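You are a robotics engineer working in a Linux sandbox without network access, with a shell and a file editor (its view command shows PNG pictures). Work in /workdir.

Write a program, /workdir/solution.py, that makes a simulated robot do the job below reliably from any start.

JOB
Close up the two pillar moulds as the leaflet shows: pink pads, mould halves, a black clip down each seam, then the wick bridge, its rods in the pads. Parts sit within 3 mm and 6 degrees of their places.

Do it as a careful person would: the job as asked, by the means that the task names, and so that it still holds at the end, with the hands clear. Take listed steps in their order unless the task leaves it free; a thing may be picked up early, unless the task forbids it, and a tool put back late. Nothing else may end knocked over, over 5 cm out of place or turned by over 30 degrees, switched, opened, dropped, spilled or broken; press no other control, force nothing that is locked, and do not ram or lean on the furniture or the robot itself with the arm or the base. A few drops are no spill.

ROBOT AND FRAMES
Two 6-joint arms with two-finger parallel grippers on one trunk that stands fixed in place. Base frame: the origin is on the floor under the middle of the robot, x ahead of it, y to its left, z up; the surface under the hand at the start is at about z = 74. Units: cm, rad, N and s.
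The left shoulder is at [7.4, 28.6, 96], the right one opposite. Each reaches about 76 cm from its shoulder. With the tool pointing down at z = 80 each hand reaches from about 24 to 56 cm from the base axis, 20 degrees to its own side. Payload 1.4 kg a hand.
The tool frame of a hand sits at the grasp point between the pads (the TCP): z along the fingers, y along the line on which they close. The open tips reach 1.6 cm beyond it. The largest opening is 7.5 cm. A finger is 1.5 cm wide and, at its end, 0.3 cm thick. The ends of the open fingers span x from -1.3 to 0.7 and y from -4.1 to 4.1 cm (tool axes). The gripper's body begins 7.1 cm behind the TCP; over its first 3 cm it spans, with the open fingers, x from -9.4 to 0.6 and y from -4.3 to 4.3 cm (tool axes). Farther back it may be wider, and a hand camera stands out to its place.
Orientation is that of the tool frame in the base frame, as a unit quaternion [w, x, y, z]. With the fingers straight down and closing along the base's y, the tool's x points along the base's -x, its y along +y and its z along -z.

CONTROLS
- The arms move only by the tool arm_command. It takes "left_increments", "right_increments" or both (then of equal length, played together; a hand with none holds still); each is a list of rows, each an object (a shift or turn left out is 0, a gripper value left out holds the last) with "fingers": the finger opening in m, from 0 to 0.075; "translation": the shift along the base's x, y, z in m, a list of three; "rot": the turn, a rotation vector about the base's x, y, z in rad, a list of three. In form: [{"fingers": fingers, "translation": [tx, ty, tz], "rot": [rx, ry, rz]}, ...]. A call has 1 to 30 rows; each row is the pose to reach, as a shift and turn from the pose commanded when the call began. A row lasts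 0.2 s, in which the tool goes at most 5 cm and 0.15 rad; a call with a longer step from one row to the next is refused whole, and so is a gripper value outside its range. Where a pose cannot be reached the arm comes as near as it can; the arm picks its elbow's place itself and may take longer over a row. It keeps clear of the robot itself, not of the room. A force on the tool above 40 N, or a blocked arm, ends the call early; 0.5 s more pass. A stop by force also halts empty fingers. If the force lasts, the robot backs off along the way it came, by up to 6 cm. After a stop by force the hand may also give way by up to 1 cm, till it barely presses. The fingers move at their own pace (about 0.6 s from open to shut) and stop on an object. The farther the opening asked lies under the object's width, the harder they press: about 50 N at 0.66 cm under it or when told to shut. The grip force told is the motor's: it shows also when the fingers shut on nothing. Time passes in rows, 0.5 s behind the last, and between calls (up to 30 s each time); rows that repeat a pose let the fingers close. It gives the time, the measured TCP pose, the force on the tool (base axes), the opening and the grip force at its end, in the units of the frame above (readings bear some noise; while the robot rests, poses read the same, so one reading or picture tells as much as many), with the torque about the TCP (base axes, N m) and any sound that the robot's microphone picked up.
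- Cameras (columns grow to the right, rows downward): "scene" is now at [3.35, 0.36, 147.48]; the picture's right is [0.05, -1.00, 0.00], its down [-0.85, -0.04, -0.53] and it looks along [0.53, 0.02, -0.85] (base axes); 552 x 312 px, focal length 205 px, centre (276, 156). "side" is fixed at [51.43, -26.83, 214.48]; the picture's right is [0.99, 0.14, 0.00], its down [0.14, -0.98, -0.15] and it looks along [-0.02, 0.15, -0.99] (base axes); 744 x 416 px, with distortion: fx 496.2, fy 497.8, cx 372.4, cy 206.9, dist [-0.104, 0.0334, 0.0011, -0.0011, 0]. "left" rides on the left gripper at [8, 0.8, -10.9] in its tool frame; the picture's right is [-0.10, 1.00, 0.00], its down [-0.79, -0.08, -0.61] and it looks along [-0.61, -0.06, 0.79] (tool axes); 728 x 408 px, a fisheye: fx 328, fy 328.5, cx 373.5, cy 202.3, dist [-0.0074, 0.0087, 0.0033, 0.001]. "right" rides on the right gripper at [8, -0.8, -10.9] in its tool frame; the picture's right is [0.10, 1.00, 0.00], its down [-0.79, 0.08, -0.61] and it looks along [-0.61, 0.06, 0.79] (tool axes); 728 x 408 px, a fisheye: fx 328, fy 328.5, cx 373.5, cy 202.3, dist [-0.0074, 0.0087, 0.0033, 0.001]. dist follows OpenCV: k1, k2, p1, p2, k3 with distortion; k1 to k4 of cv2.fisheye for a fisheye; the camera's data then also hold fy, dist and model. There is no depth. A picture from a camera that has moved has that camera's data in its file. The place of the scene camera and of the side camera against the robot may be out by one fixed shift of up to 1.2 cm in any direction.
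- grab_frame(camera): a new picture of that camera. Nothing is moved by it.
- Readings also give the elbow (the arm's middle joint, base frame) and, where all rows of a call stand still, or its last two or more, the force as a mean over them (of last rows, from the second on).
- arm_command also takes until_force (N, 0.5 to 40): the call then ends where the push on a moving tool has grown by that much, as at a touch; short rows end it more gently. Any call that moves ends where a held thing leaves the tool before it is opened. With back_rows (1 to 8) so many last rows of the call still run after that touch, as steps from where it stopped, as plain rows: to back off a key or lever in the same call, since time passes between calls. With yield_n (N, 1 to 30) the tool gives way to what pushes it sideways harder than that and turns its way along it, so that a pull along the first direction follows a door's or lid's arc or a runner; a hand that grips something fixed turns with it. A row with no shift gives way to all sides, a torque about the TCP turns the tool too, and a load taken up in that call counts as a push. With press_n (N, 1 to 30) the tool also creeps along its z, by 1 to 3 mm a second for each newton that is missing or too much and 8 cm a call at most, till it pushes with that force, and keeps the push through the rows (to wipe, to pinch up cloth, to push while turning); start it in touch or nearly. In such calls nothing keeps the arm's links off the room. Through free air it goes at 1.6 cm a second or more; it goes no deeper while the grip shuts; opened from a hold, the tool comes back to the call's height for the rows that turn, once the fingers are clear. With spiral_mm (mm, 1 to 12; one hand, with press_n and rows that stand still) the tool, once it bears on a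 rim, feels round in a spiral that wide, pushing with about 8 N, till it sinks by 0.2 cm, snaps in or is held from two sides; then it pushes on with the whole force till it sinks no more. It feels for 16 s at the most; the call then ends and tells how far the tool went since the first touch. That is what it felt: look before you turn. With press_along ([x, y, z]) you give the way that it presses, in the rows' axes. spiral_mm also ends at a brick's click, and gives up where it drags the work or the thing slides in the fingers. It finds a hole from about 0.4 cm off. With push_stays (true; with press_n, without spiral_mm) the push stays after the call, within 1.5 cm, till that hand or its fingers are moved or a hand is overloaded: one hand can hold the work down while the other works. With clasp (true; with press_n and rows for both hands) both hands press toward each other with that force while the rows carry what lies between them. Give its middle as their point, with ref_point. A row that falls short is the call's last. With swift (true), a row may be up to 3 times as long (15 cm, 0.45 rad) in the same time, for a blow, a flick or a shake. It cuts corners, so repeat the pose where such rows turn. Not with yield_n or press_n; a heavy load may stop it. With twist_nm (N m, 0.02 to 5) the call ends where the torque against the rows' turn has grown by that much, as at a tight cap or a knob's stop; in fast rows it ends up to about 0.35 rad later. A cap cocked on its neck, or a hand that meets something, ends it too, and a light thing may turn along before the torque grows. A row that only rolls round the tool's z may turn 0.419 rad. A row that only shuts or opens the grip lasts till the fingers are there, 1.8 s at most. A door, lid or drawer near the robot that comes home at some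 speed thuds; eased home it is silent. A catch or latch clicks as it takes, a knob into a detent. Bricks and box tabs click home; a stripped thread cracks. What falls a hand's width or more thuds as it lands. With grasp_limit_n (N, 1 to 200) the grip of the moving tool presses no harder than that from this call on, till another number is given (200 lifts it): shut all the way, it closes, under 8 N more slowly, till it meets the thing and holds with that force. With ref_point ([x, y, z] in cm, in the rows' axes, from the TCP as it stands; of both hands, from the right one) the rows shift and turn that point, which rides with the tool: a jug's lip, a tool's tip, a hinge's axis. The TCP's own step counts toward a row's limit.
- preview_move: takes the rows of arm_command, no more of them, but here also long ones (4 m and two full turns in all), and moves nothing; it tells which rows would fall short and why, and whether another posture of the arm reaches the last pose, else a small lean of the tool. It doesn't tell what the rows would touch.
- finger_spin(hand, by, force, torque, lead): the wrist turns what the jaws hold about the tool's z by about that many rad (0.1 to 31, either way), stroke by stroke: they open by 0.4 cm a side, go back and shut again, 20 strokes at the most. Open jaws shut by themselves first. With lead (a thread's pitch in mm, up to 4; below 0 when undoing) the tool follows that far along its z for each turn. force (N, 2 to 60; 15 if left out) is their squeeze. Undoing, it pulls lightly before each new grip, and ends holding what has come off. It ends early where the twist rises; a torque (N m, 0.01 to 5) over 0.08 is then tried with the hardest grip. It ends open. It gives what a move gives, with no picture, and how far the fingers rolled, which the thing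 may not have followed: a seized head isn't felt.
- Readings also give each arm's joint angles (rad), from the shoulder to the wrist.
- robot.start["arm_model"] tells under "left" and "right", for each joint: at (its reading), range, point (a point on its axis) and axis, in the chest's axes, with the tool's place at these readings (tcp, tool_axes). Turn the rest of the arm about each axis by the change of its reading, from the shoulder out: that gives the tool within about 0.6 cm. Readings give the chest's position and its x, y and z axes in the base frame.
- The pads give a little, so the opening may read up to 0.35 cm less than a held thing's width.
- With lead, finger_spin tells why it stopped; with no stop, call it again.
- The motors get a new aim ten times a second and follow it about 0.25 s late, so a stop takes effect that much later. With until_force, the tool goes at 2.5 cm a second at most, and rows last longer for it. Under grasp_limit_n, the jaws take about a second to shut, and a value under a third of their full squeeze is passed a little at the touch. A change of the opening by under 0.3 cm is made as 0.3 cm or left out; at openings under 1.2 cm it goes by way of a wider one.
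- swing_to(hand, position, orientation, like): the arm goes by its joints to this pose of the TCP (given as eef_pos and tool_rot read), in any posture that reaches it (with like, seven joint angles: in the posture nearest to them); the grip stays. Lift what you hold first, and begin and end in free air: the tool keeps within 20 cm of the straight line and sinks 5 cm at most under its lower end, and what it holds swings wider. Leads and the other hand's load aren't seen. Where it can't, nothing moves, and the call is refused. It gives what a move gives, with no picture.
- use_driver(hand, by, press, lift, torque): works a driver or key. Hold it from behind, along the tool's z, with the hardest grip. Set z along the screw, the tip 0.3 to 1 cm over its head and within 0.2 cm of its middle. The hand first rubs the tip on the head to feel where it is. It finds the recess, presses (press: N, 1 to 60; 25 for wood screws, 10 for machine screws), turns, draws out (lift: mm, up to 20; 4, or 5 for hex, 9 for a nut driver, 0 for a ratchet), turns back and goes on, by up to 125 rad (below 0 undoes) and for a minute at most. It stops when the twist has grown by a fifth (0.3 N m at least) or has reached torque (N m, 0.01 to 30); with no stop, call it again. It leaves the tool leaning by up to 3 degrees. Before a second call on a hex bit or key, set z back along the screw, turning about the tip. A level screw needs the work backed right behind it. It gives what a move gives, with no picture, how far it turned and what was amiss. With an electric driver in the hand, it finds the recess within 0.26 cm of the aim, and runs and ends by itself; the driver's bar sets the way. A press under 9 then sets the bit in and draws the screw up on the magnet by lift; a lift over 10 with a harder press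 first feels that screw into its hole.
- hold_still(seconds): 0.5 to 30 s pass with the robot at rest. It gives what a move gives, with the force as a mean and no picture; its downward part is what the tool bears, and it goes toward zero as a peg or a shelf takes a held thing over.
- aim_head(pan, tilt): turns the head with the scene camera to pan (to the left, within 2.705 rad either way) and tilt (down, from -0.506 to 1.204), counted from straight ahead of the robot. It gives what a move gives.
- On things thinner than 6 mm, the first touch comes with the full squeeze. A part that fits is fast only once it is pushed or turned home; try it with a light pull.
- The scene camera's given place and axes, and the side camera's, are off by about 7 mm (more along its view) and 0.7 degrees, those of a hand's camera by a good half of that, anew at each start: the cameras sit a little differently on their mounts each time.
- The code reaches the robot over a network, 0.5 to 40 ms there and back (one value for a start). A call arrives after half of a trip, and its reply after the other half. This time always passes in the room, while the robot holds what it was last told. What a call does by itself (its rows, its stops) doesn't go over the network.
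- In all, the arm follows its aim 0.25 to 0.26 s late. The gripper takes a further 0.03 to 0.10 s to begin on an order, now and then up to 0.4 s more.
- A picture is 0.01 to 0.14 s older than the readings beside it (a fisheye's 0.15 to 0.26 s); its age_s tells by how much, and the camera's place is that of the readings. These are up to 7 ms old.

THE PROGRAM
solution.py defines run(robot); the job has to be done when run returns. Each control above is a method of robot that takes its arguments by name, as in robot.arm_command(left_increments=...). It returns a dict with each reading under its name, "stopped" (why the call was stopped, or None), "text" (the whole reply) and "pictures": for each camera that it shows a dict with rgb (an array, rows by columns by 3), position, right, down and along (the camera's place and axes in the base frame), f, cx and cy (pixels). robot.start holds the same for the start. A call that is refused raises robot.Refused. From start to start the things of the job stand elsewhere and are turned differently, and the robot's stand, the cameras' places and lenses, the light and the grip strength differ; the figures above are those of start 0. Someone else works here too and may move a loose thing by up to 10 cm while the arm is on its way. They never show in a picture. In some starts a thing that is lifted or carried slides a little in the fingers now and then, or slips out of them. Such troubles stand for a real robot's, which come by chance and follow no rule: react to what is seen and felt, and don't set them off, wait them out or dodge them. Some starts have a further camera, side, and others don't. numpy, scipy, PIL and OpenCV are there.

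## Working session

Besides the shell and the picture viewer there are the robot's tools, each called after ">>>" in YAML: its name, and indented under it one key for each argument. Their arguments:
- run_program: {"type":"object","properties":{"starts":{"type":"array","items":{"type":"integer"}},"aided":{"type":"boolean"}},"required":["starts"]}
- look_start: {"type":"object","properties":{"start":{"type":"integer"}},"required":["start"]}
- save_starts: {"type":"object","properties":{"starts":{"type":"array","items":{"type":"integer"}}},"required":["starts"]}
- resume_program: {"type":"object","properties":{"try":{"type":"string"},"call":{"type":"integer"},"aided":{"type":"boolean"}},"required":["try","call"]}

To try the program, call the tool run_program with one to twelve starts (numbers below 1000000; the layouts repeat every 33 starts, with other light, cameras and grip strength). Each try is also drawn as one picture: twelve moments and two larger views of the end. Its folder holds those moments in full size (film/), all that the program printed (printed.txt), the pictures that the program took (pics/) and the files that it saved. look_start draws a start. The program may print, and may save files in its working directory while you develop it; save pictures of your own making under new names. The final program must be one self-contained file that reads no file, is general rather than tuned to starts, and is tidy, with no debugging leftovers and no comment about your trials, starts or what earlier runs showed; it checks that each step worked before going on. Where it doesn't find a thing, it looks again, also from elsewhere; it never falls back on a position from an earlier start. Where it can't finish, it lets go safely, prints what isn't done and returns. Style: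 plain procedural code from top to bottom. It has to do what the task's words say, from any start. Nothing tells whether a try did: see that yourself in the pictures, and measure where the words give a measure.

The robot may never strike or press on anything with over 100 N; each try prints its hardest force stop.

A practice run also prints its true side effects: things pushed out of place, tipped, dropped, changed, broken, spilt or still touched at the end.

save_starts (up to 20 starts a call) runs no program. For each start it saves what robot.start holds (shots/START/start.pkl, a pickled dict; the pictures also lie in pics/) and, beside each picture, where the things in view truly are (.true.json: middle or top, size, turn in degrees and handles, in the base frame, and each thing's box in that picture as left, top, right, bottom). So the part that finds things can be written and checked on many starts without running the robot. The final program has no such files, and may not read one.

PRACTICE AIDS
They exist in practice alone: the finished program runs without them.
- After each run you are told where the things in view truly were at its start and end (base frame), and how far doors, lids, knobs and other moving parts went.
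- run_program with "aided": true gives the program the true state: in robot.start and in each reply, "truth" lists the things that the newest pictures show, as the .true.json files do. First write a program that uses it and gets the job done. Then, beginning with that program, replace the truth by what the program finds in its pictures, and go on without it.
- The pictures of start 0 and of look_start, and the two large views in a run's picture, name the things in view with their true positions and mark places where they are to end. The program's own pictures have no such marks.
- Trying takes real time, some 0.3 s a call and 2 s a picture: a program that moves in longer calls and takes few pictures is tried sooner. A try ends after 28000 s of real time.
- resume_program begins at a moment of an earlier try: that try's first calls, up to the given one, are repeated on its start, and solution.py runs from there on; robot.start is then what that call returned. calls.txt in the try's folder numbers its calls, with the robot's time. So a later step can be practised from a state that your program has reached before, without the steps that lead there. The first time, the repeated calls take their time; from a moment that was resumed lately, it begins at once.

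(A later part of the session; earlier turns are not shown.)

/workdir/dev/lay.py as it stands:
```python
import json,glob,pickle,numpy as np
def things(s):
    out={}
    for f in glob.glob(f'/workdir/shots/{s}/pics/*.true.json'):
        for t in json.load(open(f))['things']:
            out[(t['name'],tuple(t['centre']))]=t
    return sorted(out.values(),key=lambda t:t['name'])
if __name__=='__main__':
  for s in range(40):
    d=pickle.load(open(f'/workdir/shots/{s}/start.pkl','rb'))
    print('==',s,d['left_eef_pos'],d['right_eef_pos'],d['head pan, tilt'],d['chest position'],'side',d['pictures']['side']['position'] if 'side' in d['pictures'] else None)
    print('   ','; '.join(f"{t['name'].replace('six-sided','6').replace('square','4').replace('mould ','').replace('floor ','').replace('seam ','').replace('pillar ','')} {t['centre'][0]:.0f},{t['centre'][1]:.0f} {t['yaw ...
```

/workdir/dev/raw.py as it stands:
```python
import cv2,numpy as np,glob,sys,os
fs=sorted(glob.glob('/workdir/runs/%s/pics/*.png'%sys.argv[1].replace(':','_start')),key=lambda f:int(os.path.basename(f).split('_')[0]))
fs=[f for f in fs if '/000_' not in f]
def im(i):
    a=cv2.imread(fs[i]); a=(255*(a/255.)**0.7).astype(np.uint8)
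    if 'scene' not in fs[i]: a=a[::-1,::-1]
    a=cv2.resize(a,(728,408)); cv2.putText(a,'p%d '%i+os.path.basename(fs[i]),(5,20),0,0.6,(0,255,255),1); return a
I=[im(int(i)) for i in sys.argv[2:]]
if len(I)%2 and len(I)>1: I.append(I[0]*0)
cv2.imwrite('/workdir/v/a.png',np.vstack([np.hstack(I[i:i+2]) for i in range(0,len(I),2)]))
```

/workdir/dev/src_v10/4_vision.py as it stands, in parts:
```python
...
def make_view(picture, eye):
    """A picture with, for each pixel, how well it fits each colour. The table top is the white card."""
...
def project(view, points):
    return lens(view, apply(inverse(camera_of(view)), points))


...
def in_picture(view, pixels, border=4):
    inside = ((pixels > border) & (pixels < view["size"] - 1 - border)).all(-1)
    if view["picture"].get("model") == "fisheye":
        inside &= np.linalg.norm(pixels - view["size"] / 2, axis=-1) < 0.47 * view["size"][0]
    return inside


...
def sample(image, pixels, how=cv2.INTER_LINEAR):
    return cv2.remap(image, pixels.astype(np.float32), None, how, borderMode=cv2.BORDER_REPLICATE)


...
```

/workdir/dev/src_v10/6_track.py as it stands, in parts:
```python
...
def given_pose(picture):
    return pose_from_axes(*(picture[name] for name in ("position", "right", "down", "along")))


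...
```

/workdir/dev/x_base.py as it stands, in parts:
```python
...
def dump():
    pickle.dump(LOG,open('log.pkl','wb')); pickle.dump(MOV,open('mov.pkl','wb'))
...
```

View /workdir/runs/030_start157/film.png

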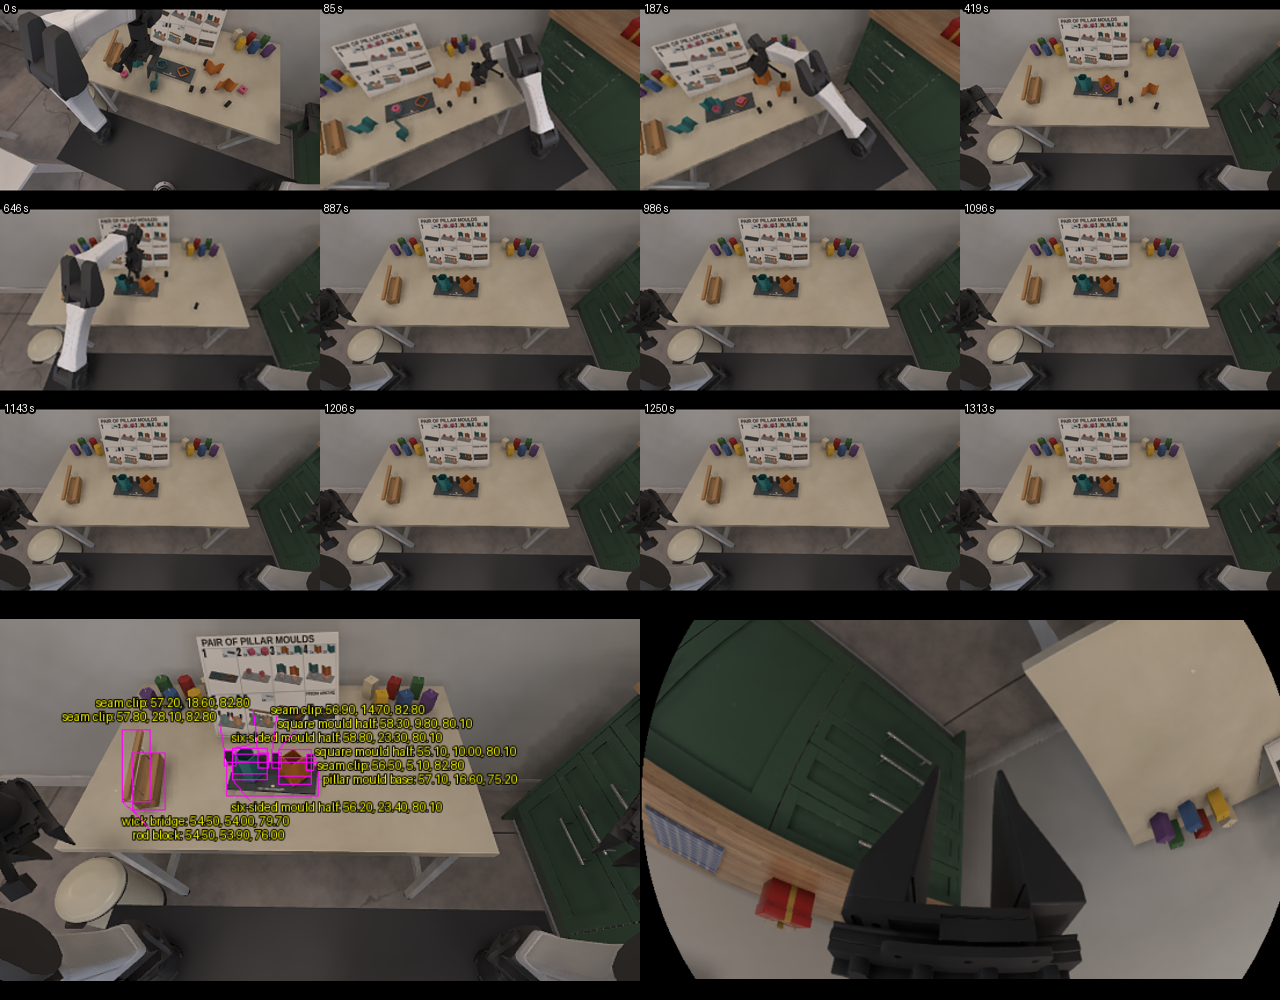

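```bash
cd /workdir/dev; cat src/5_search.py
```

```text
# ---------------------------------------------------------------- searching a picture for things

GROUND = np.stack(np.meshgrid(np.arange(20.0, 100), np.arange(-80.0, 80), [TABLE], indexing="ij"), -1)[:, :, 0]
CLEAR_MATCH = 0.77


def table_region(view, covered):
    """Which points of GROUND the head's picture shows as table, the covered pixels counting as such."""
    bare = view["bare"] | cv2.dilate(np.uint8(covered), np.ones((5, 5)))
    pixels = project(view, GROUND)
    table = sample(cv2.medianBlur(bare, 5), pixels, cv2.INTER_NEAREST) * in_picture(view, pixels, 0)
    _, labels, stats, _ = cv2.connectedComponentsWithStats(cv2.morphologyEx(table, cv2.MORPH_OPEN, np.ones((5, 5))))
    return labels == 1 + np.argmax(np.r_[stats[1:, 4], 0])


def in_work_area(point):
    return 13 < point[0] < 85 and abs(point[1]) < 75


def expected_colours(view, above=0.0):
    """For each pixel, the colour of the known body that it should show, if that lies above this height."""
    grid = np.stack(np.meshgrid(*(np.arange(1.5, count, 4) for count in view["size"])), -1)
    rays = rays_of(view, grid).reshape(-1, 3)
    depth, colour, _ = cast(view, rays)
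    colour[apply(camera_of(view), rays * depth[:, None])[:, 2] < above] = BACKGROUND
    colour = np.where(in_picture(view, grid, 0), colour.reshape(grid.shape[:2]), UNMODELLED).astype(np.uint8)
    return cv2.erode(cv2.resize(colour, tuple(view["size"]), interpolation=cv2.INTER_NEAREST), np.ones((5, 5)))


def clues_for(view, kind):
    """For each colour of a lost thing, how much each pixel speaks for or against its being there."""
    expected, clues = expected_colours(view), {}
    open_ground = expected_colours(view, TABLE + PLATE_TOP + 0.1) == BACKGROUND
    for colour in set(SHAPES[kind]["colours"]):
        if colour == UNMODELLED:     # the bridge's rods
            clues[colour] = np.float32((1.6 * view["colours"][colour] - 0.6) * open_ground)
        else:
            fits, unexplained = view["colours"][colour] * ~view["shade"], (expected != colour) & (expected != UNMODELLED)
            clues[colour] = np.float32(fits * unexplained - (1 - fits) * (0.1 + 0.5 * open_ground))
    return clues


def stray_patches(view, kind, clues):
    """The patches (left, top, width, height, area) that could show a lost thing, each with its spot on the table."""
    shape, patches = SHAPES[kind], []
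    stray = np.uint8(clues[shape["colours"][0]] > 0.1)
    if kind == "unread clip" and view["eye"] is not WORLD["eyes"]["scene"]:
        stray = cv2.morphologyEx(stray, cv2.MORPH_OPEN, np.ones((7, 7)))
    for patch in cv2.connectedComponentsWithStats(stray)[2][1:]:
        if patch[4] > 10:
            spot = on_level(view, patch[:2] + patch[2:4] / 2, TABLE + min(shape["middle"][2], 3))
            radius = shape["radius"] * pixels_per_cm(view, spot)
            if 0.08 < patch[4] / radius ** 2 < 8 and patch[2:4].max() > 0.7 * radius and in_work_area(spot):
                patches.append((patch, spot))
    return patches


def silhouette(view, shape, T, centre, scale, border=32):
    """A small picture of the shape's colour numbers round this pixel."""
    T = inverse(camera_of(view)) @ T
    quads = apply(T, shape["quads"])
    shown = np.flatnonzero((shape["normals"] @ T[:3, :3].T * quads[:, 0]).sum(1) < 0)
    shown = shown[np.argsort(-shape["colours"][shown])]
    corners = np.round(((lens(view, quads[shown]) - centre) * scale + border) * 16).astype(np.int32)
    canvas = np.full((2 * border + 1, 2 * border + 1), BACKGROUND, np.uint8)
    for quad, colour in zip(corners, shape["colours"][shown]):
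        cv2.fillConvexPoly(canvas, quad, int(colour), shift=4)
    return canvas


def crops_round(view, clues, centre, scale, borders):
    """The clues round a pixel, so scaled, and the pixels that they are taken from."""
    grid = centre + np.stack(np.meshgrid(*(np.arange(-border, border + 1) for border in borders)), -1) / scale
    return {colour: sample(image, grid) * in_picture(view, grid, 0) for colour, image in clues.items()}, grid


def standing_at(view, kind, yaw, pixel):
    """The pose in which a thing, so turned, stands on the table with its middle at this pixel."""
    middle = SHAPES[kind]["middle"]
    return pose(on_level(view, pixel, TABLE + middle[2]), Z * yaw) @ pose(-middle)


def likely_poses(view, kind, clues, patch):
    """The upright poses whose silhouettes best cover a patch, with how well they do."""
    shape, centre, circle = SHAPES[kind], patch[:2] + patch[2:4] / 2, []
    scale = 26 / shape["radius"] / pixels_per_cm(view, on_level(view, centre, TABLE + shape["middle"][2]))
    crops, grid = crops_round(view, clues, centre, scale, (patch[2:4] * scale / 2).astype(int) + 38)
    for yaw in np.arange(0, STANCES[kind][0][1], 7.5) * DEG:
        canvas = silhouette(view, shape, standing_at(view, kind, yaw, centre), centre, scale)
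        cover = sum(cv2.matchTemplate(crop, np.float32(canvas == colour), cv2.TM_CCORR)
                    for colour, crop in crops.items() if colour != UNMODELLED)
        _, best, _, corner = cv2.minMaxLoc(cover)
        circle.append((best / scale / np.sqrt(patch[4] * (canvas < UNMODELLED).sum() + 1.0),
                       standing_at(view, kind, yaw, grid[corner[1] + 32, corner[0] + 32])))
    peaks = [entry for i, entry in enumerate(circle)
             if entry[0] >= max(0.15, circle[i - 1][0], circle[(i + 1) % len(circle)][0])]
    return sorted(peaks, key=lambda entry: -entry[0])[:3]


def unhidden(view, points, slack):
    """Which of these points the picture should show, if what lies this close before them doesn't count."""
    points = apply(inverse(camera_of(view)), points)
    return in_picture(view, lens(view, points)) & (cast(view, unit(points))[0] > np.linalg.norm(points, axis=1) - slack)


def share_in_view(view, thing):
    return unhidden(view, apply(place(thing), shape_of(thing)["corners"]), 2 * shape_of(thing)["radius"]).mean()


def share_on_table(view, body):
    """How much of a body's outline that should stand against the table does so."""
    marks = visible_marks(view, [body])
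    outward = 1.0 * (marks["after"] == BACKGROUND) - (marks["before"] == BACKGROUND)
    pixels = project(view, mark_points(marks)) + 3.5 * outward[:, None] * marks["across"]
    return sample(view["bare"] | view["shade"], pixels[None, outward != 0]).mean() if abs(outward).sum() > 11 else 0.6


def match_of(body):
    return body["agrees"] * body["seen"] / (body["seen"] + 3) + 0.15 * body["creases"]


def try_pose(view, body, T, cov):
    """Fit one body alone, beginning at this pose. Returns how well it then matches the picture, and its pose."""
    body["T"] = T
    for reaches in ((8, 5, 3), (3, 2)):
        marks = visible_marks(view, [rider for rider in WORLD["bodies"] if rides_on(rider, body)])
        fine_fit(view, marks, [body], [T], cov, reaches)
    grade(view, marks, [body])
    return match_of(body), body["T"]


def over(point, body):
    """Whether a point lies over a body whose place is known."""
    return body["state"] != "lost" and (abs(apply(inverse(place(body)), point)) < shape_of(body)["half size"])[:2].all()


def credit(view, body, score):
    """A match's score, less if it is half hidden, not on the table, or where a like thing proved not to be."""
    middle, backdrop = middle_of(body), share_on_table(view, body)
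    on_table = in_work_area(middle) and (body is WORLD["base"] or not over(middle, WORLD["base"]))
    score *= min(1, share_in_view(view, body) + 0.4) * on_table
    score = score * backdrop + 0.25 if view["eye"] is WORLD["eyes"]["scene"] else score * min(1, backdrop + 0.65)
    refuted = sum(kind == body["kind"] and np.linalg.norm(spot - middle) < 2.5 for kind, spot in WORLD["refuted"])
    return score - 0.04 * min(refuted, 3), body["T"]


def best_match(view, body):
    """The best score and pose for a lost body: where it last was, or standing on a patch that nothing else explains."""
    kind = "loaded block" if body["kind"] == "block" and things("stored") else body["kind"]
    last, clues, starts = body["T"], clues_for(view, kind), [(0.5, body["T"])]
    for patch, _ in stray_patches(view, kind, clues):
        starts += likely_poses(view, kind, clues, patch)
    body["state"], matches = "loose", []
    for cover, T in starts:
        fit, _ = try_pose(view, body, T, spread(0.5, 0.03, 0.1, 6))
        matches.append(credit(view, body, 0.65 * fit + 0.35 * min(cover, 1)))
    body.update(state="lost", T=last)
    return max(matches, key=lambda match: match[0])


def search(view):
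    """Find as many of the lost things as this picture shows clearly. Those that fell are not expected upright at first."""
    found, hopeless = [], set()
    while True:
        wanted = {body["kind"]: body for body in things("lost")
                  if body["kind"] not in hopeless and (WORLD["dead ends"] or not body["fell"])}
        if not wanted:
            return found
        first = next(iter(wanted))
        rivals = [body for kind, body in wanted.items() if kind == first or kind[:3] == first[:3] == "pad"]
        (score, T), body = max(((best_match(view, body), body) for body in rivals), key=lambda pair: pair[0][0])
        TRACE("search", body["kind"], round(score, 2), T[:3, 3].round(1))
        if score < CLEAR_MATCH:
            hopeless.add(first)
        else:
            set_loose(body, T, spread(1.5, 0.03, 0.1, 8))
            found.append(body)


# ---------------------------------------------------------------- making out how a fallen thing lies
# This takes views from several sides, each with its clues for the thing.

def densest_spot(views, shape, near):
    """The point round this place that has most about it that looks like the shape from all sides."""
    grid = np.moveaxis(np.mgrid[-25:25, -25:25, :24], 0, -1) * 0.6 + [*near[:2], TABLE]
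    votes = np.mean([sample(view["clues"][shape["colours"][0]], project(view, grid.reshape(50, -1, 3))) for view in views], 0)
    mass = gaussian_filter(votes.clip(0).reshape(grid.shape[:3]) ** 4, shape["radius"] / 1.5, mode="constant")
    return grid.reshape(-1, 3)[mass.argmax()]


def shifted(kind, T, step):
    """A thing's pose after a step in its own axes, the turns being about its bulk and measured at its ends."""
    bulk = SHAPES[kind]["bulk"]
    sizes = np.ptp(bulk, axis=0) / 2
    return T @ turned_about(pose(step[:3]), bulk.min(0) + sizes, step[3:] / np.sqrt(sizes @ sizes - sizes ** 2))


def uncovered(step, sights, kind, T):
    """The share of the clues that a thing's silhouettes don't explain after this step; more if it sinks into the table."""
    T = shifted(kind, T, step)
    share = 1 + 0.3 * max(TABLE - 0.2 - underside(kind, T), 0)
    for view, centre, scale, crops, weight in sights:
        canvas = silhouette(view, SHAPES[kind], T, centre, scale, 100)
        share -= weight * sum(crop[canvas == colour].sum() for colour, crop in crops.items())
    return share


def best_covers(views, kind, near):
    """The few poses near a place whose silhouettes best cover the clues, with how well they do."""
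    shape, sights = SHAPES[kind], []
    spot = densest_spot(views, shape, near)
    for view in views:
        centre, scale = project(view, spot), 100 / (1.2 * shape["radius"] + 2) / pixels_per_cm(view, spot)
        crops = crops_round(view, view["clues"], centre, scale, (100, 100))[0]
        sights.append((view, centre, scale, crops, 1 / len(views) / (crops[shape["colours"][0]].clip(0).sum() + 100)))
    turns = Rotation.from_quat(np.random.default_rng(0).normal(size=(1000, 4))).as_rotvec()
    poses = [pose(spot, turn) @ pose(-shape["bulk"].mean(0)) for turn in turns]
    covers = [(1 - uncovered(np.zeros(6), sights, kind, T), T) for T in poses]
    for count, stride in ((60, 1.0), (30, -1.0), (16, 1.0), (8, -0.5), (8, 0.3)):
        covers = sorted(covers, key=lambda cover: -cover[0])[:count]
        for number, (_, T) in enumerate(covers):
            if kind == "bridge" and count < 20:
                rolls = [np.r_[0, 0, 0, X * roll] for roll in np.arange(-64, 64) * 0.05]
                T = shifted(kind, T, min(rolls, key=lambda roll: uncovered(roll, sights, kind, T)))
            options = {"maxfev": 150, "initial_simplex": stride * np.eye(7, 6)}
            best = minimize(uncovered, np.zeros(6), (sights, kind, T), "Nelder-Mead", options=options)
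            covers[number] = 1 - best.fun, shifted(kind, T, best.x)
    return covers
```

```bash
cd /workdir/dev; python raw.py 030:157 199 200 201 202 203 213; cat src/4_vision.py
```

```text
# ---------------------------------------------------------------- pictures

def soft(value, width):
    """A smooth step from 0 to 1 where the value passes 0."""
    return np.clip(0.5 + value * np.float32(0.2 / width), 0, 1)


def make_view(picture, eye):
    """A picture with, for each pixel, how well it fits each colour. The table top is the white card."""
    rgb = np.asarray(picture["rgb"], np.float32)
    logs = np.log(cv2.GaussianBlur(rgb, (0, 0), 0.7) + 4)
    some = logs[::4, ::4].reshape(-1, 3)
    some = some[(abs(some[:, 0] - some[:, 1] - 0.1) < 0.09) & (abs(some[:, 1] - some[:, 2] - 0.16) < 0.08)]
    if len(some) > 400:
        some = some[some[:, 1] > np.percentile(some[:, 1], 90) - 0.35]
        some = some[some[:, 1] - some[:, 2] > np.percentile(some[:, 1] - some[:, 2], 80) - 0.06]
        eye["white"] = np.median(some, 0)
    red, green, blue = cv2.split(logs - eye["white"])
    a, b, light = red - green, green - blue, np.maximum(np.maximum(red, green), blue)
    thin_and_grey = cv2.morphologyEx(cv2.GaussianBlur(-a - b, (0, 0), 0.7), cv2.MORPH_TOPHAT, np.ones((11, 11)))
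    colours = [soft(-a - 0.2, 0.03) * soft(0.24 - abs(b + 0.13), 0.03),
               soft(a - 0.27, 0.03) * soft(b - 0.1, 0.05) * soft(b - a + 0.25, 0.03),
               soft(a - b - 0.45, 0.08) * soft(a + 0.8 * b, 0.03) * soft(-b - 0.1 * a, 0.02),
               soft(a + b - 0.24, 0.04) * soft(0.28 - a, 0.02) * soft(0.15 - abs(b - a - 0.09), 0.02),
               soft(-light - 0.38, 0.05) * soft(a + 0.2, 0.03) * soft(0.17 - a, 0.04)
               * np.maximum(soft(-light - 0.8, 0.08), soft(-a - b - 0.08, 0.03)),
               soft(cv2.dilate(thin_and_grey, np.ones((3, 3))) - 0.035, 0.008)]
    linear = cv2.GaussianBlur((rgb / np.exp(eye["white"])) ** 2, (0, 0), 0.5)
    bare = np.uint8((abs(a) < 0.06) & (abs(b) < 0.045) & (light > -0.5))
    darker_than_around = cv2.morphologyEx(light, cv2.MORPH_BLACKHAT, np.ones((51, 51))) > 0.3
    shade = (abs(a + b - 0.05) < 0.15) & (abs(a - b) < 0.2) & (light < -0.3) & ~darker_than_around
    return {"picture": picture, "eye": eye, "colours": colours, "linear": linear, "bare": bare, "shade": shade,
            "size": np.array(rgb.shape[1::-1])}


def camera_of(view):
    return place(view["eye"]) @ view["eye"]["mount"]


def lens(view, points):
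    """Pixels of points given in the camera's axes."""
    picture = view["picture"]
    if picture.get("model") == "fisheye":
        off_axis = np.hypot(points[..., 0], points[..., 1]) + 1e-9
        angle = np.arctan2(off_axis, points[..., 2])
        scale = angle * np.polyval(np.r_[picture["dist"][::-1], 1], angle ** 2) / off_axis
    else:
        scale = 1 / np.maximum(points[..., 2], 1e-3)
    focal = np.array([picture["f"], picture.get("fy", picture["f"])])
    return points[..., :2] * scale[..., None] * focal + [picture["cx"], picture["cy"]]


def project(view, points):
    return lens(view, apply(inverse(camera_of(view)), points))


def rays_of(view, pixels):
    """The rays through these pixels, in the camera's axes."""
    picture = view["picture"]
    flat = (np.asarray(pixels, float) - [picture["cx"], picture["cy"]]) / picture["f"]
    depth = np.ones(flat.shape[:-1] + (1,))
    if picture.get("model") == "fisheye":
        bent = np.linalg.norm(flat, axis=-1, keepdims=True) + 1e-9
        depth = bent / np.tan(bent / np.polyval(np.r_[picture["dist"][::-1], 1], bent ** 2))
    return unit(np.concatenate([flat, depth], -1))


def on_level(view, pixels, level):
    """Where the rays through these pixels meet a level; far away if they never do."""
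    camera = camera_of(view)
    rays = rays_of(view, pixels) @ camera[:3, :3].T
    return camera[:3, 3] + rays * (level - camera[2, 3]) / np.minimum(rays[..., 2:], -1e-3)


def in_picture(view, pixels, border=4):
    inside = ((pixels > border) & (pixels < view["size"] - 1 - border)).all(-1)
    if view["picture"].get("model") == "fisheye":
        inside &= np.linalg.norm(pixels - view["size"] / 2, axis=-1) < 0.47 * view["size"][0]
    return inside


def pixels_per_cm(view, point):
    return view["picture"]["f"] / np.linalg.norm(point - camera_of(view)[:3, 3], axis=-1)


def sample(image, pixels, how=cv2.INTER_LINEAR):
    return cv2.remap(image, pixels.astype(np.float32), None, how, borderMode=cv2.BORDER_REPLICATE)


def sample_colours(view, colours, pixels):
    """How well each row of pixels fits the colour given for that row."""
    fits = np.zeros(pixels.shape[:2], np.float32)
    for colour in set(colours):
        fits[colours == colour] = sample(view["colours"][colour], pixels[colours == colour])
    return fits


# ---------------------------------------------------------------- fitting the shapes to a picture

def cast(view, rays):
    """Depth, colour and normal of the first face that each ray from the camera meets."""
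    depth, colour, normal = np.full(len(rays), 1e4), np.full(len(rays), BACKGROUND), np.zeros((len(rays), 3))
    to_camera = inverse(camera_of(view))
    for body in solids():
        shape, T = shape_of(body), to_camera @ place(body)
        middle = apply(T, shape["middle"])
        gap = middle @ middle - shape["radius"] ** 2
        near = np.flatnonzero(rays @ middle > np.sqrt(gap)) if gap > 0 else np.arange(len(rays))
        if not len(near):
            continue
        quads, normals = apply(T, shape["quads"]), shape["normals"] @ T[:3, :3].T
        offsets = (normals * quads[:, 0]).sum(1)
        facing = np.flatnonzero(offsets < 0)
        if not len(facing):
            continue
        fences = np.cross(quads[facing], np.roll(quads[facing], -1, 1))
        inside = np.ones((len(near), len(facing)), bool)
        for side in range(4):
            inside &= rays[near] @ fences[:, side].T <= 0
        ray, face = np.nonzero(inside)
        ray, face = near[ray], facing[face]
        reach = offsets[face] / np.minimum((rays[ray] * normals[face]).sum(1), -1e-9)
        np.minimum.at(depth, ray, reach)
        first = reach <= depth[ray]
        colour[ray[first]], normal[ray[first]] = shape["colours"][face[first]], normals[face[first]]
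    return depth, colour, normal


def pick_rows(table, rows):
    return {name: column[rows] for name, column in table.items()}


def visible_marks(view, bodies):
    """The edge marks of these bodies that the picture should show, with the colours on either side."""
    to_camera, focal, parts = inverse(camera_of(view)), view["picture"]["f"], [np.zeros((0, 11))]
    for body in bodies:
        T, marks = to_camera @ place(body), shape_of(body)["marks"]
        marks = marks[::int(np.ceil(4.5 / pixels_per_cm(view, middle_of(body))))]
        parts.append(np.c_[marks[:, :3], apply(T, marks[:, :3]), marks[:, 3:6] @ T[:3, :3].T,
                           marks[:, 6] + 1000 * body["number"], np.full(len(marks), body["number"])])
    rows = np.concatenate(parts)
    rows = rows[in_picture(view, lens(view, rows[:, 3:6]))
                & (np.linalg.norm(np.cross(unit(rows[:, 3:6]), rows[:, 6:9]), axis=1) > 0.25)]
    points, along = rows[:, 3:6], rows[:, 6:9]
    rays, distance, pixels = unit(points), np.linalg.norm(points, axis=1), lens(view, points)
    sideways = unit(np.cross(rays, along)) / focal
    beside = np.concatenate([unit(rays + sideways * offset) for offset in (-2.2, -0.3, 0.3, 2.2)])
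    depth, colour, normal = cast(view, beside)
    depth, colour, normal = depth.reshape(4, -1), colour.reshape(4, -1), normal.reshape(4, -1, 3)
    outline = colour[1] != colour[2]
    alone = (abs(normal[0] - normal[1]).sum(1) < 0.1) & (abs(normal[3] - normal[2]).sum(1) < 0.1)
    crease = alone & ((normal[1] * normal[2]).sum(1) < 0.9)
    usable = ((abs(np.minimum(depth[1], depth[2]) - distance) < 0.2 + distance / focal) & (outline | crease)
              & (colour[0] == colour[1]) & (colour[3] == colour[2]) & (colour != UNMODELLED).all(0))
    across = unit((lens(view, points + along * 0.01) - pixels)[:, ::-1] * [1, -1])
    across *= np.sign((across * (lens(view, rays + sideways) - pixels)).sum(1))[:, None]
    return pick_rows({"local": rows[:, :3], "edge": rows[:, 9].astype(int), "owner": rows[:, 10].astype(int),
                      "across": across, "before": colour[1], "after": colour[2], "outline": outline,
                      "noise": np.hypot(np.where(alone & outline, 0.3, 0.5), 0.015 * focal / distance)}, usable)


def mark_points(marks):
    points = np.zeros_like(marks["local"])
    for number in set(marks["owner"]):
        own = marks["owner"] == number
        points[own] = apply(place(WORLD["bodies"][number]), marks["local"][own])
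    return points


def pixel_motion(view, marks, bodies):
    """The marks' pixels, and how they move when each of these bodies is nudged."""
    points = mark_points(marks)
    pixels = project(view, points)
    slope = np.stack([(project(view, points + 1e-3 * axis) - pixels) * 1e3 for axis in (X, Y, Z)], 2)
    motion = np.zeros((len(points), 2, 6 * len(bodies)))
    for column, body in enumerate(bodies):
        riders = np.array([rides_on(other, body) for other in WORLD["bodies"]])
        share = riders[marks["owner"]].astype(float) - (body is view["eye"])
        moved, axes = share != 0, frame_of(body)[:3, :3]
        shift = slope[moved] * share[moved, None, None]
        turn = np.cross((points[moved] - place(body)[:3, 3])[:, None], shift)
        motion[moved, :, 6 * column:6 * column + 6] = np.concatenate([shift @ axes, turn @ axes], 2)
    return pixels, motion


def find_edges(view, marks, pixels, reach):
    """For each mark, how far across it lies the nearest strong edge of the right colours, and if any does."""
    reach = np.broadcast_to(reach, len(pixels))[:, None]
    steps = np.arange(-np.ceil(reach.max()) - 2.5, np.ceil(reach.max()) + 2.6, 0.5)
    line = pixels[:, None] + steps[:, None] * marks["across"][:, None]
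    along = marks["across"][:, None, ::-1] * [0.7, -0.7]
    profile = sum(sample(view["linear"], line + side * along, cv2.INTER_CUBIC) for side in (-1, 1)) / 2
    level = np.sqrt(np.maximum((profile[:, 5:-3] + profile[:, 3:-5]).sum(2) / 6, 0.02))
    change = np.linalg.norm(profile[:, 5:-3] - profile[:, 3:-5], axis=2)
    both_sides, one_side = 1, 0
    for own, other, beside in ((marks["before"], marks["after"], line[:, :-8]), (marks["after"], marks["before"], line[:, 8:])):
        fit, bare = sample_colours(view, np.where(own == BACKGROUND, other, own), beside), own[:, None] == BACKGROUND
        both_sides, one_side = both_sides * np.where(bare, 1 - fit, fit), np.maximum(one_side, fit * ~bare)
    gate, steps, rows = np.maximum(both_sides, 0.4 * one_side * (reach < 4)), steps[4:-4], np.arange(len(pixels))
    peak = (change >= np.roll(change, 1, 1)) & (change > np.roll(change, -1, 1)) & (abs(steps) <= reach)
    score = change / level * gate * (gate > 0.2) * peak * np.exp(-0.7 * (steps / reach) ** 2)
    best = score.argmax(1).clip(1, len(steps) - 2)
    low, top, high = change[rows, best - 1], change[rows, best], change[rows, best + 1]
    offset = steps[best] + 0.25 * (low - high) / np.minimum(low - 2 * top + high, -1e-6)
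    found = (score[rows, best] > 0.045) & (marks["outline"] | (reach[:, 0] < 4))
    return np.where(found, offset, 0), found


def rough_fit(view, marks, body):
    """Try many poses of one body within its uncertainty and keep the one whose outlines part the colours best."""
    pixels, motion = pixel_motion(view, marks, [body])
    rows = np.flatnonzero(marks["outline"] & motion.any((1, 2)))
    if len(rows) < 12:
        return
    rows = rows[::1 + len(rows) // 300]
    marks, pixels = pick_rows(marks, rows), pixels[rows]
    root = np.linalg.cholesky(cov_of([body]) + body.get("unsteady", 0))
    motion = (motion[rows] @ root).astype(np.float32)
    blur = np.median(np.linalg.norm(motion, axis=(1, 2)))
    colour = np.minimum(marks["before"], marks["after"])
    inward = (marks["across"] * np.where(marks["after"] == colour, 1, -1)[:, None])[:, None]
    weight = np.bincount(marks["owner"])[marks["owner"]] ** -0.5
    dice, best, scatter, width = np.random.default_rng(0), np.zeros(6), np.eye(6) * 1.5, blur / 3
    while width > 1.2:
        tries = np.r_[[best], dice.multivariate_normal(best, scatter, 700)]
        spots = pixels[:, None] + (motion @ tries.T.astype(np.float32)).transpose(0, 2, 1)
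        depth = inward * dice.uniform(1.5, 1.5 + width, (len(rows), 1, 1))
        parted = sample_colours(view, colour, spots + depth) * (1 - sample_colours(view, colour, spots - depth))
        score = weight @ parted / weight.sum() - 0.003 * (tries ** 2).sum(1)
        good = tries[np.argsort(-score)[:25]]
        best, scatter, width = good[0], 0.7 * np.cov(good.T) + 0.05 * scatter, width * 0.6
    body["T"] = nudged(body["T"], root @ best)


def fine_fit(view, marks, bodies, expected, cov, reaches):
    """Move the bodies till the marks lie on the picture's edges. Returns their new covariance."""
    if not len(marks["owner"]):
        return cov
    prior = np.linalg.inv(cov)
    share = np.minimum(1, 2 / np.bincount(marks["edge"])[marks["edge"]])
    for most in reaches:
        pixels, motion = pixel_motion(view, marks, bodies)
        slope = (motion * marks["across"][:, :, None]).sum(1)
        reach = np.clip(3 * np.sqrt(((slope @ cov) * slope).sum(1)), 2, most)
        offset, found = find_edges(view, marks, pixels, reach)
        pull = prior @ np.concatenate([step_between(body["T"], T) for body, T in zip(bodies, expected)])
        noise, left = np.maximum(marks["noise"], reach / 7), offset
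        for tolerance in (0.7, 0.4, 0.3):
            weight = found * share / noise ** 2 / (1 + (left / (tolerance * reach)) ** 2) ** 2
            information = prior + slope.T @ (slope * weight[:, None])
            step = np.linalg.solve(information, pull + slope.T @ (weight * offset))
            left = offset - slope @ step
        for body, own in zip(bodies, step.reshape(-1, 6)):
            body["T"] = nudged(body["T"], own)
    cov = np.linalg.inv(information)
    return (cov + cov.T) / 2


def grade(view, marks, bodies):
    """Note for each body how many outline marks are in view and what share of its marks lie on edges."""
    good = np.zeros(len(marks["owner"]))
    if len(good):
        offset, found = find_edges(view, marks, project(view, mark_points(marks)), 2.5)
        good = found * np.exp(-0.5 * (offset / (0.6 + marks["noise"])) ** 2)
    for body in bodies:
        own = marks["owner"] == body["number"]
        outline, creases = good[own & marks["outline"]], good[own & ~marks["outline"]]
        body["seen"], body["creases"] = len(outline), creases.sum() / (len(creases) + 5)
        body["agrees"] = max((outline.sum() + share * creases.sum()) / max(len(outline) + share * len(creases), 1)
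                             for share in (0, 0.5))
```

View /workdir/v/a.png

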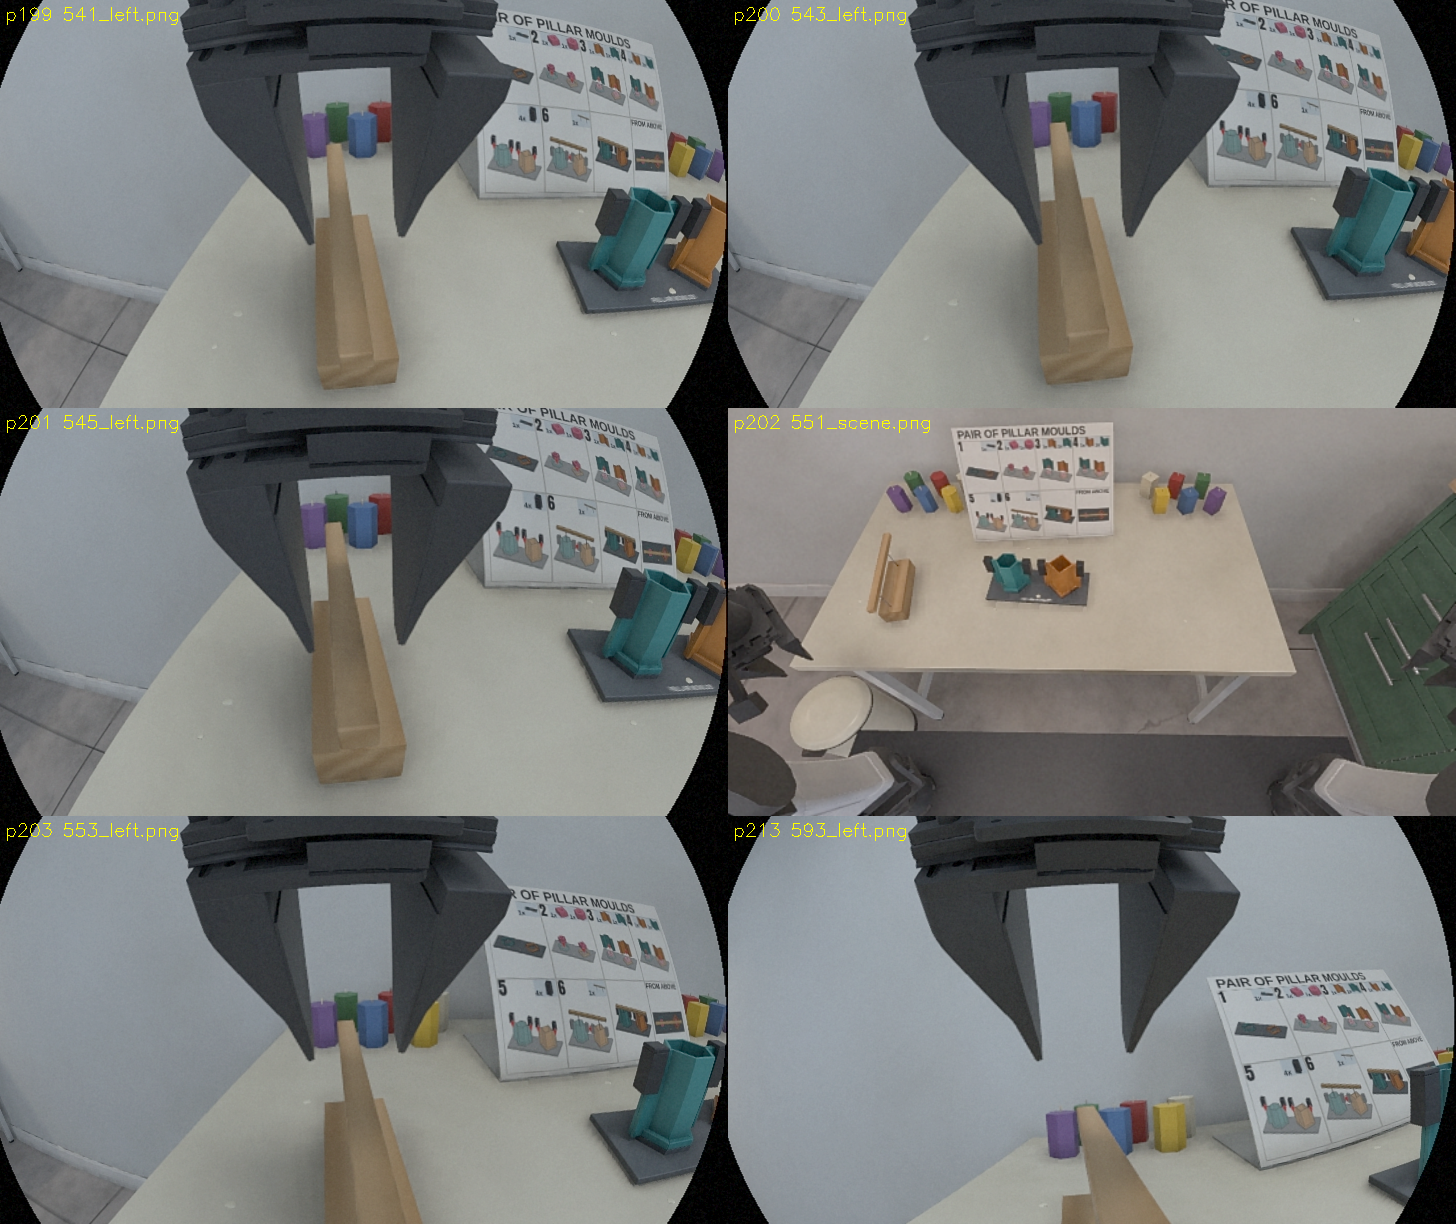

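```bash
cd /workdir/dev; export OMP_NUM_THREADS=1; cat > t_white.py <<'E'
exec(open('/workdir/dev/h.py').read())
import os
def load(f):
    p=json.load(open(f[:-4]+'.json')); p['rgb']=cv2.imread(f)[:,:,::-1].copy(); return p
def table_colour(p):
    """median colour of the pixels that show the middle of the table (given camera pose)"""
    e={'T':np.eye(4),'parent':None,'reading':given_pose(p),'mount':np.eye(4)}
    v={'picture':p,'eye':e,'size':np.array(p['rgb'].shape[1::-1])}
    G=np.array([[x,y,74.] for x in range(42,60) for y in range(-25,35)])
    px=project(v,G); ok=in_picture(v,px)
    if ok.sum()<200: return None
    logs=np.log(cv2.GaussianBlur(np.float32(p['rgb']),(0,0),0.7)+4); s=sample(logs,px[ok][None])[0]
    s=s[s[:,1]>np.percentile(s[:,1],90)-0.25]
    return np.median(s,0)
if __name__=='__main__':
  rows=[]; seen=set()
  for d in sorted(glob.glob('/workdir/runs/0*_start*'),reverse=True)+glob.glob('/workdir/shots/*'):
    s=int(d.split('start')[-1].split('/')[-1])
    if s in seen: continue
    seen.add(s)
    for cam in ('left','right','scene'):
        fs=sorted(glob.glob(d+f'/pics/*_{cam}.png'))
        W=[w for w in (table_colour(load(f)) for f in fs[:60:8]) if w is not None]
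        if W: w=np.median(W,0); rows.append((s,cam,w[0]-w[1],w[1]-w[2],w[1],len(W)))
  pickle.dump(rows,open('white.pkl','wb'))
  for cam in ('left','right','scene'):
    R=[r for r in rows if r[1]==cam and r[4]>4.4]; A=np.array([r[2:5] for r in R])
    print(cam,len(R),'mean',A.mean(0).round(3).tolist(),'sd',A.std(0).round(3).tolist())
    for k,n in ((2,'r-g'),(3,'g-b'),(4,'g')):
        S=sorted(R,key=lambda r:r[k]); print('  ',n,[(r[0],round(float(r[k]),3)) for r in S[:6]],'...',[(r[0],round(float(r[k]),3)) for r in S[-5:]])
  e={'white':np.log(np.float32([165,150,130]))}
  for f in sorted(glob.glob('/workdir/runs/030_start157/pics/*left.png'))[1:130:4]:
    p=load(f); make_view(p,e); t=table_colour(p); print(os.path.basename(f),-np.diff(e['white']),e['white'][1].round(2),None if t is None else -np.diff(t))
E
time python t_white.py
```

```text
left 131 mean [0.0949999988079071, 0.13699999451637268, 5.025000095367432] sd [0.02800000086426735, 0.027000000700354576, 0.09399999678134918]
   r-g [(157, -0.013), (37, 0.01), (1486, 0.021), (18, 0.037), (152, 0.042), (1156, 0.043)] ... [(127, 0.139), (38, 0.146), (14, 0.148), (141, 0.148), (20, 0.184)]
   g-b [(157, 0.073), (1486, 0.076), (146, 0.077), (147, 0.083), (1354, 0.091), (150, 0.092)] ... [(111, 0.183), (101, 0.185), (129, 0.188), (14, 0.193), (141, 0.21)]
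   g [(24, 4.839), (49, 4.842), (122, 4.844), (16, 4.852), (60, 4.864), (37, 4.868)] ... [(1486, 5.224), (100, 5.225), (1288, 5.257), (134, 5.276), (130, 5.316)]
right 130 mean [0.09600000083446503, 0.13099999725818634, 5.006999969482422] sd [0.027000000700354576, 0.032999999821186066, 0.10599999874830246]
   r-g [(1354, 0.008), (37, 0.038), (1, 0.049), (1090, 0.05), (13, 0.051), (147, 0.054)] ... [(11, 0.149), (109, 0.151), (104, 0.16), (139, 0.163), (103, 0.2)]
   g-b [(1, 0.008), (1354, 0.035), (1453, 0.056), (166, 0.056), (1255, 0.056), (1222, 0.067)] ... [(129, 0.19), (103, 0.191), (139, 0.196), (141, 0.204), (138, 0.216)]
   g [(1222, 4.715), (151, 4.768), (132, 4.77), (1156, 4.788), (58, 4.791), (49, 4.808)] ... [(126, 5.197), (130, 5.219), (19, 5.239), (105, 5.239), (52, 5.266)]
scene 130 mean [0.08900000154972076, 0.12099999934434891, 4.959000110626221] sd [0.041999999433755875, 0.0560000017285347, 0.09600000083446503]
   r-g [(1090, -0.038), (1321, -0.021), (199, -0.011), (1255, -0.004), (133, 0.005), (1024, 0.007)] ... [(130, 0.17), (2, 0.178), (119, 0.184), (16, 0.192), (29, 0.195)]
   g-b [(1057, -0.073), (1255, -0.057), (199, -0.044), (133, -0.044), (1189, -0.037), (1222, -0.035)] ... [(14, 0.188), (101, 0.192), (141, 0.199), (130, 0.206), (16, 0.225)]
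   g [(18, 4.694), (128, 4.726), (52, 4.74), (103, 4.753), (30, 4.758), (146, 4.793)] ... [(12, 5.142), (1453, 5.151), (1387, 5.157), (25, 5.195), (1288, 5.226)]
012_left.png [0.1  0.14] 5.01 [-0.01  0.07]
024_left.png [0.04 0.1 ] 4.71 [-0.01  0.08]
034_left.png [0.04 0.1 ] 4.71 [-0.01  0.08]
044_left.png [0.04 0.1 ] 4.71 [-0.01  0.07]
097_left.png [0.04 0.1 ] 4.71 [-0.    0.08]
108_left.png [0.04 0.1 ] 4.71 None
149_left.png [0.04 0.1 ] 4.71 [-0.02  0.07]
159_left.png [0.04 0.1 ] 4.71 [-0.01  0.08]
169_left.png [0.12 0.18] 4.51 [-0.    0.08]
181_left.png [0.12 0.18] 4.51 None
194_left.png [0.12 0.18] 4.51 [-0.01  0.06]
203_left.png [0.12 0.18] 4.51 None
218_left.png [0.12 0.18] 4.51 None
243_left.png [0.12 0.18] 4.51 [-0.02  0.06]
263_left.png [0.12 0.18] 4.51 [-0.02  0.07]
300_left.png [0.05 0.1 ] 4.75 [-0.01  0.07]
309_left.png [0.12 0.17] 4.37 [-0.01  0.07]
321_left.png [0.12 0.17] 4.37 [-0.01  0.08]
332_left.png [0.12 0.17] 4.37 [-0.01  0.08]
343_left.png [0.12 0.17] 4.37 [-0.01  0.07]
353_left.png [0.12 0.17] 4.37 [-0.01  0.07]
361_left.png [0.12 0.17] 4.37 [-0.01  0.07]
396_left.png [0.12 0.17] 4.37 [-0.01  0.08]
405_left.png [0.12 0.17] 4.37 [-0.02  0.07]
414_left.png [0.12 0.17] 4.37 [-0.01  0.07]
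424_left.png [0.12 0.17] 4.37 [-0.01  0.07]
455_left.png [0.12 0.17] 4.37 [-0.01  0.07]
464_left.png [0.12 0.17] 4.37 [-0.01  0.07]
472_left.png [0.12 0.17] 4.37 [-0.01  0.07]
541_left.png [0.12 0.17] 4.37 [-0.02  0.06]
561_left.png [0.12 0.17] 4.37 [-0.02  0.06]
593_left.png [0.12 0.17] 4.37 None
607_left.png [0.14 0.2 ] 4.32 None
real	0m44.495s
user	0m34.079s
sys	0m6.008s
```

```bash
cd /workdir/dev; python raw.py 030:150 0 4 5 6; cp ../v/a.png ../v/b.png; ls ../runs/030_start146/pics | grep png | grep -v ^000 | wc -l; python raw.py 030:146 -1 -8 -12 -14
```

```text
162
```

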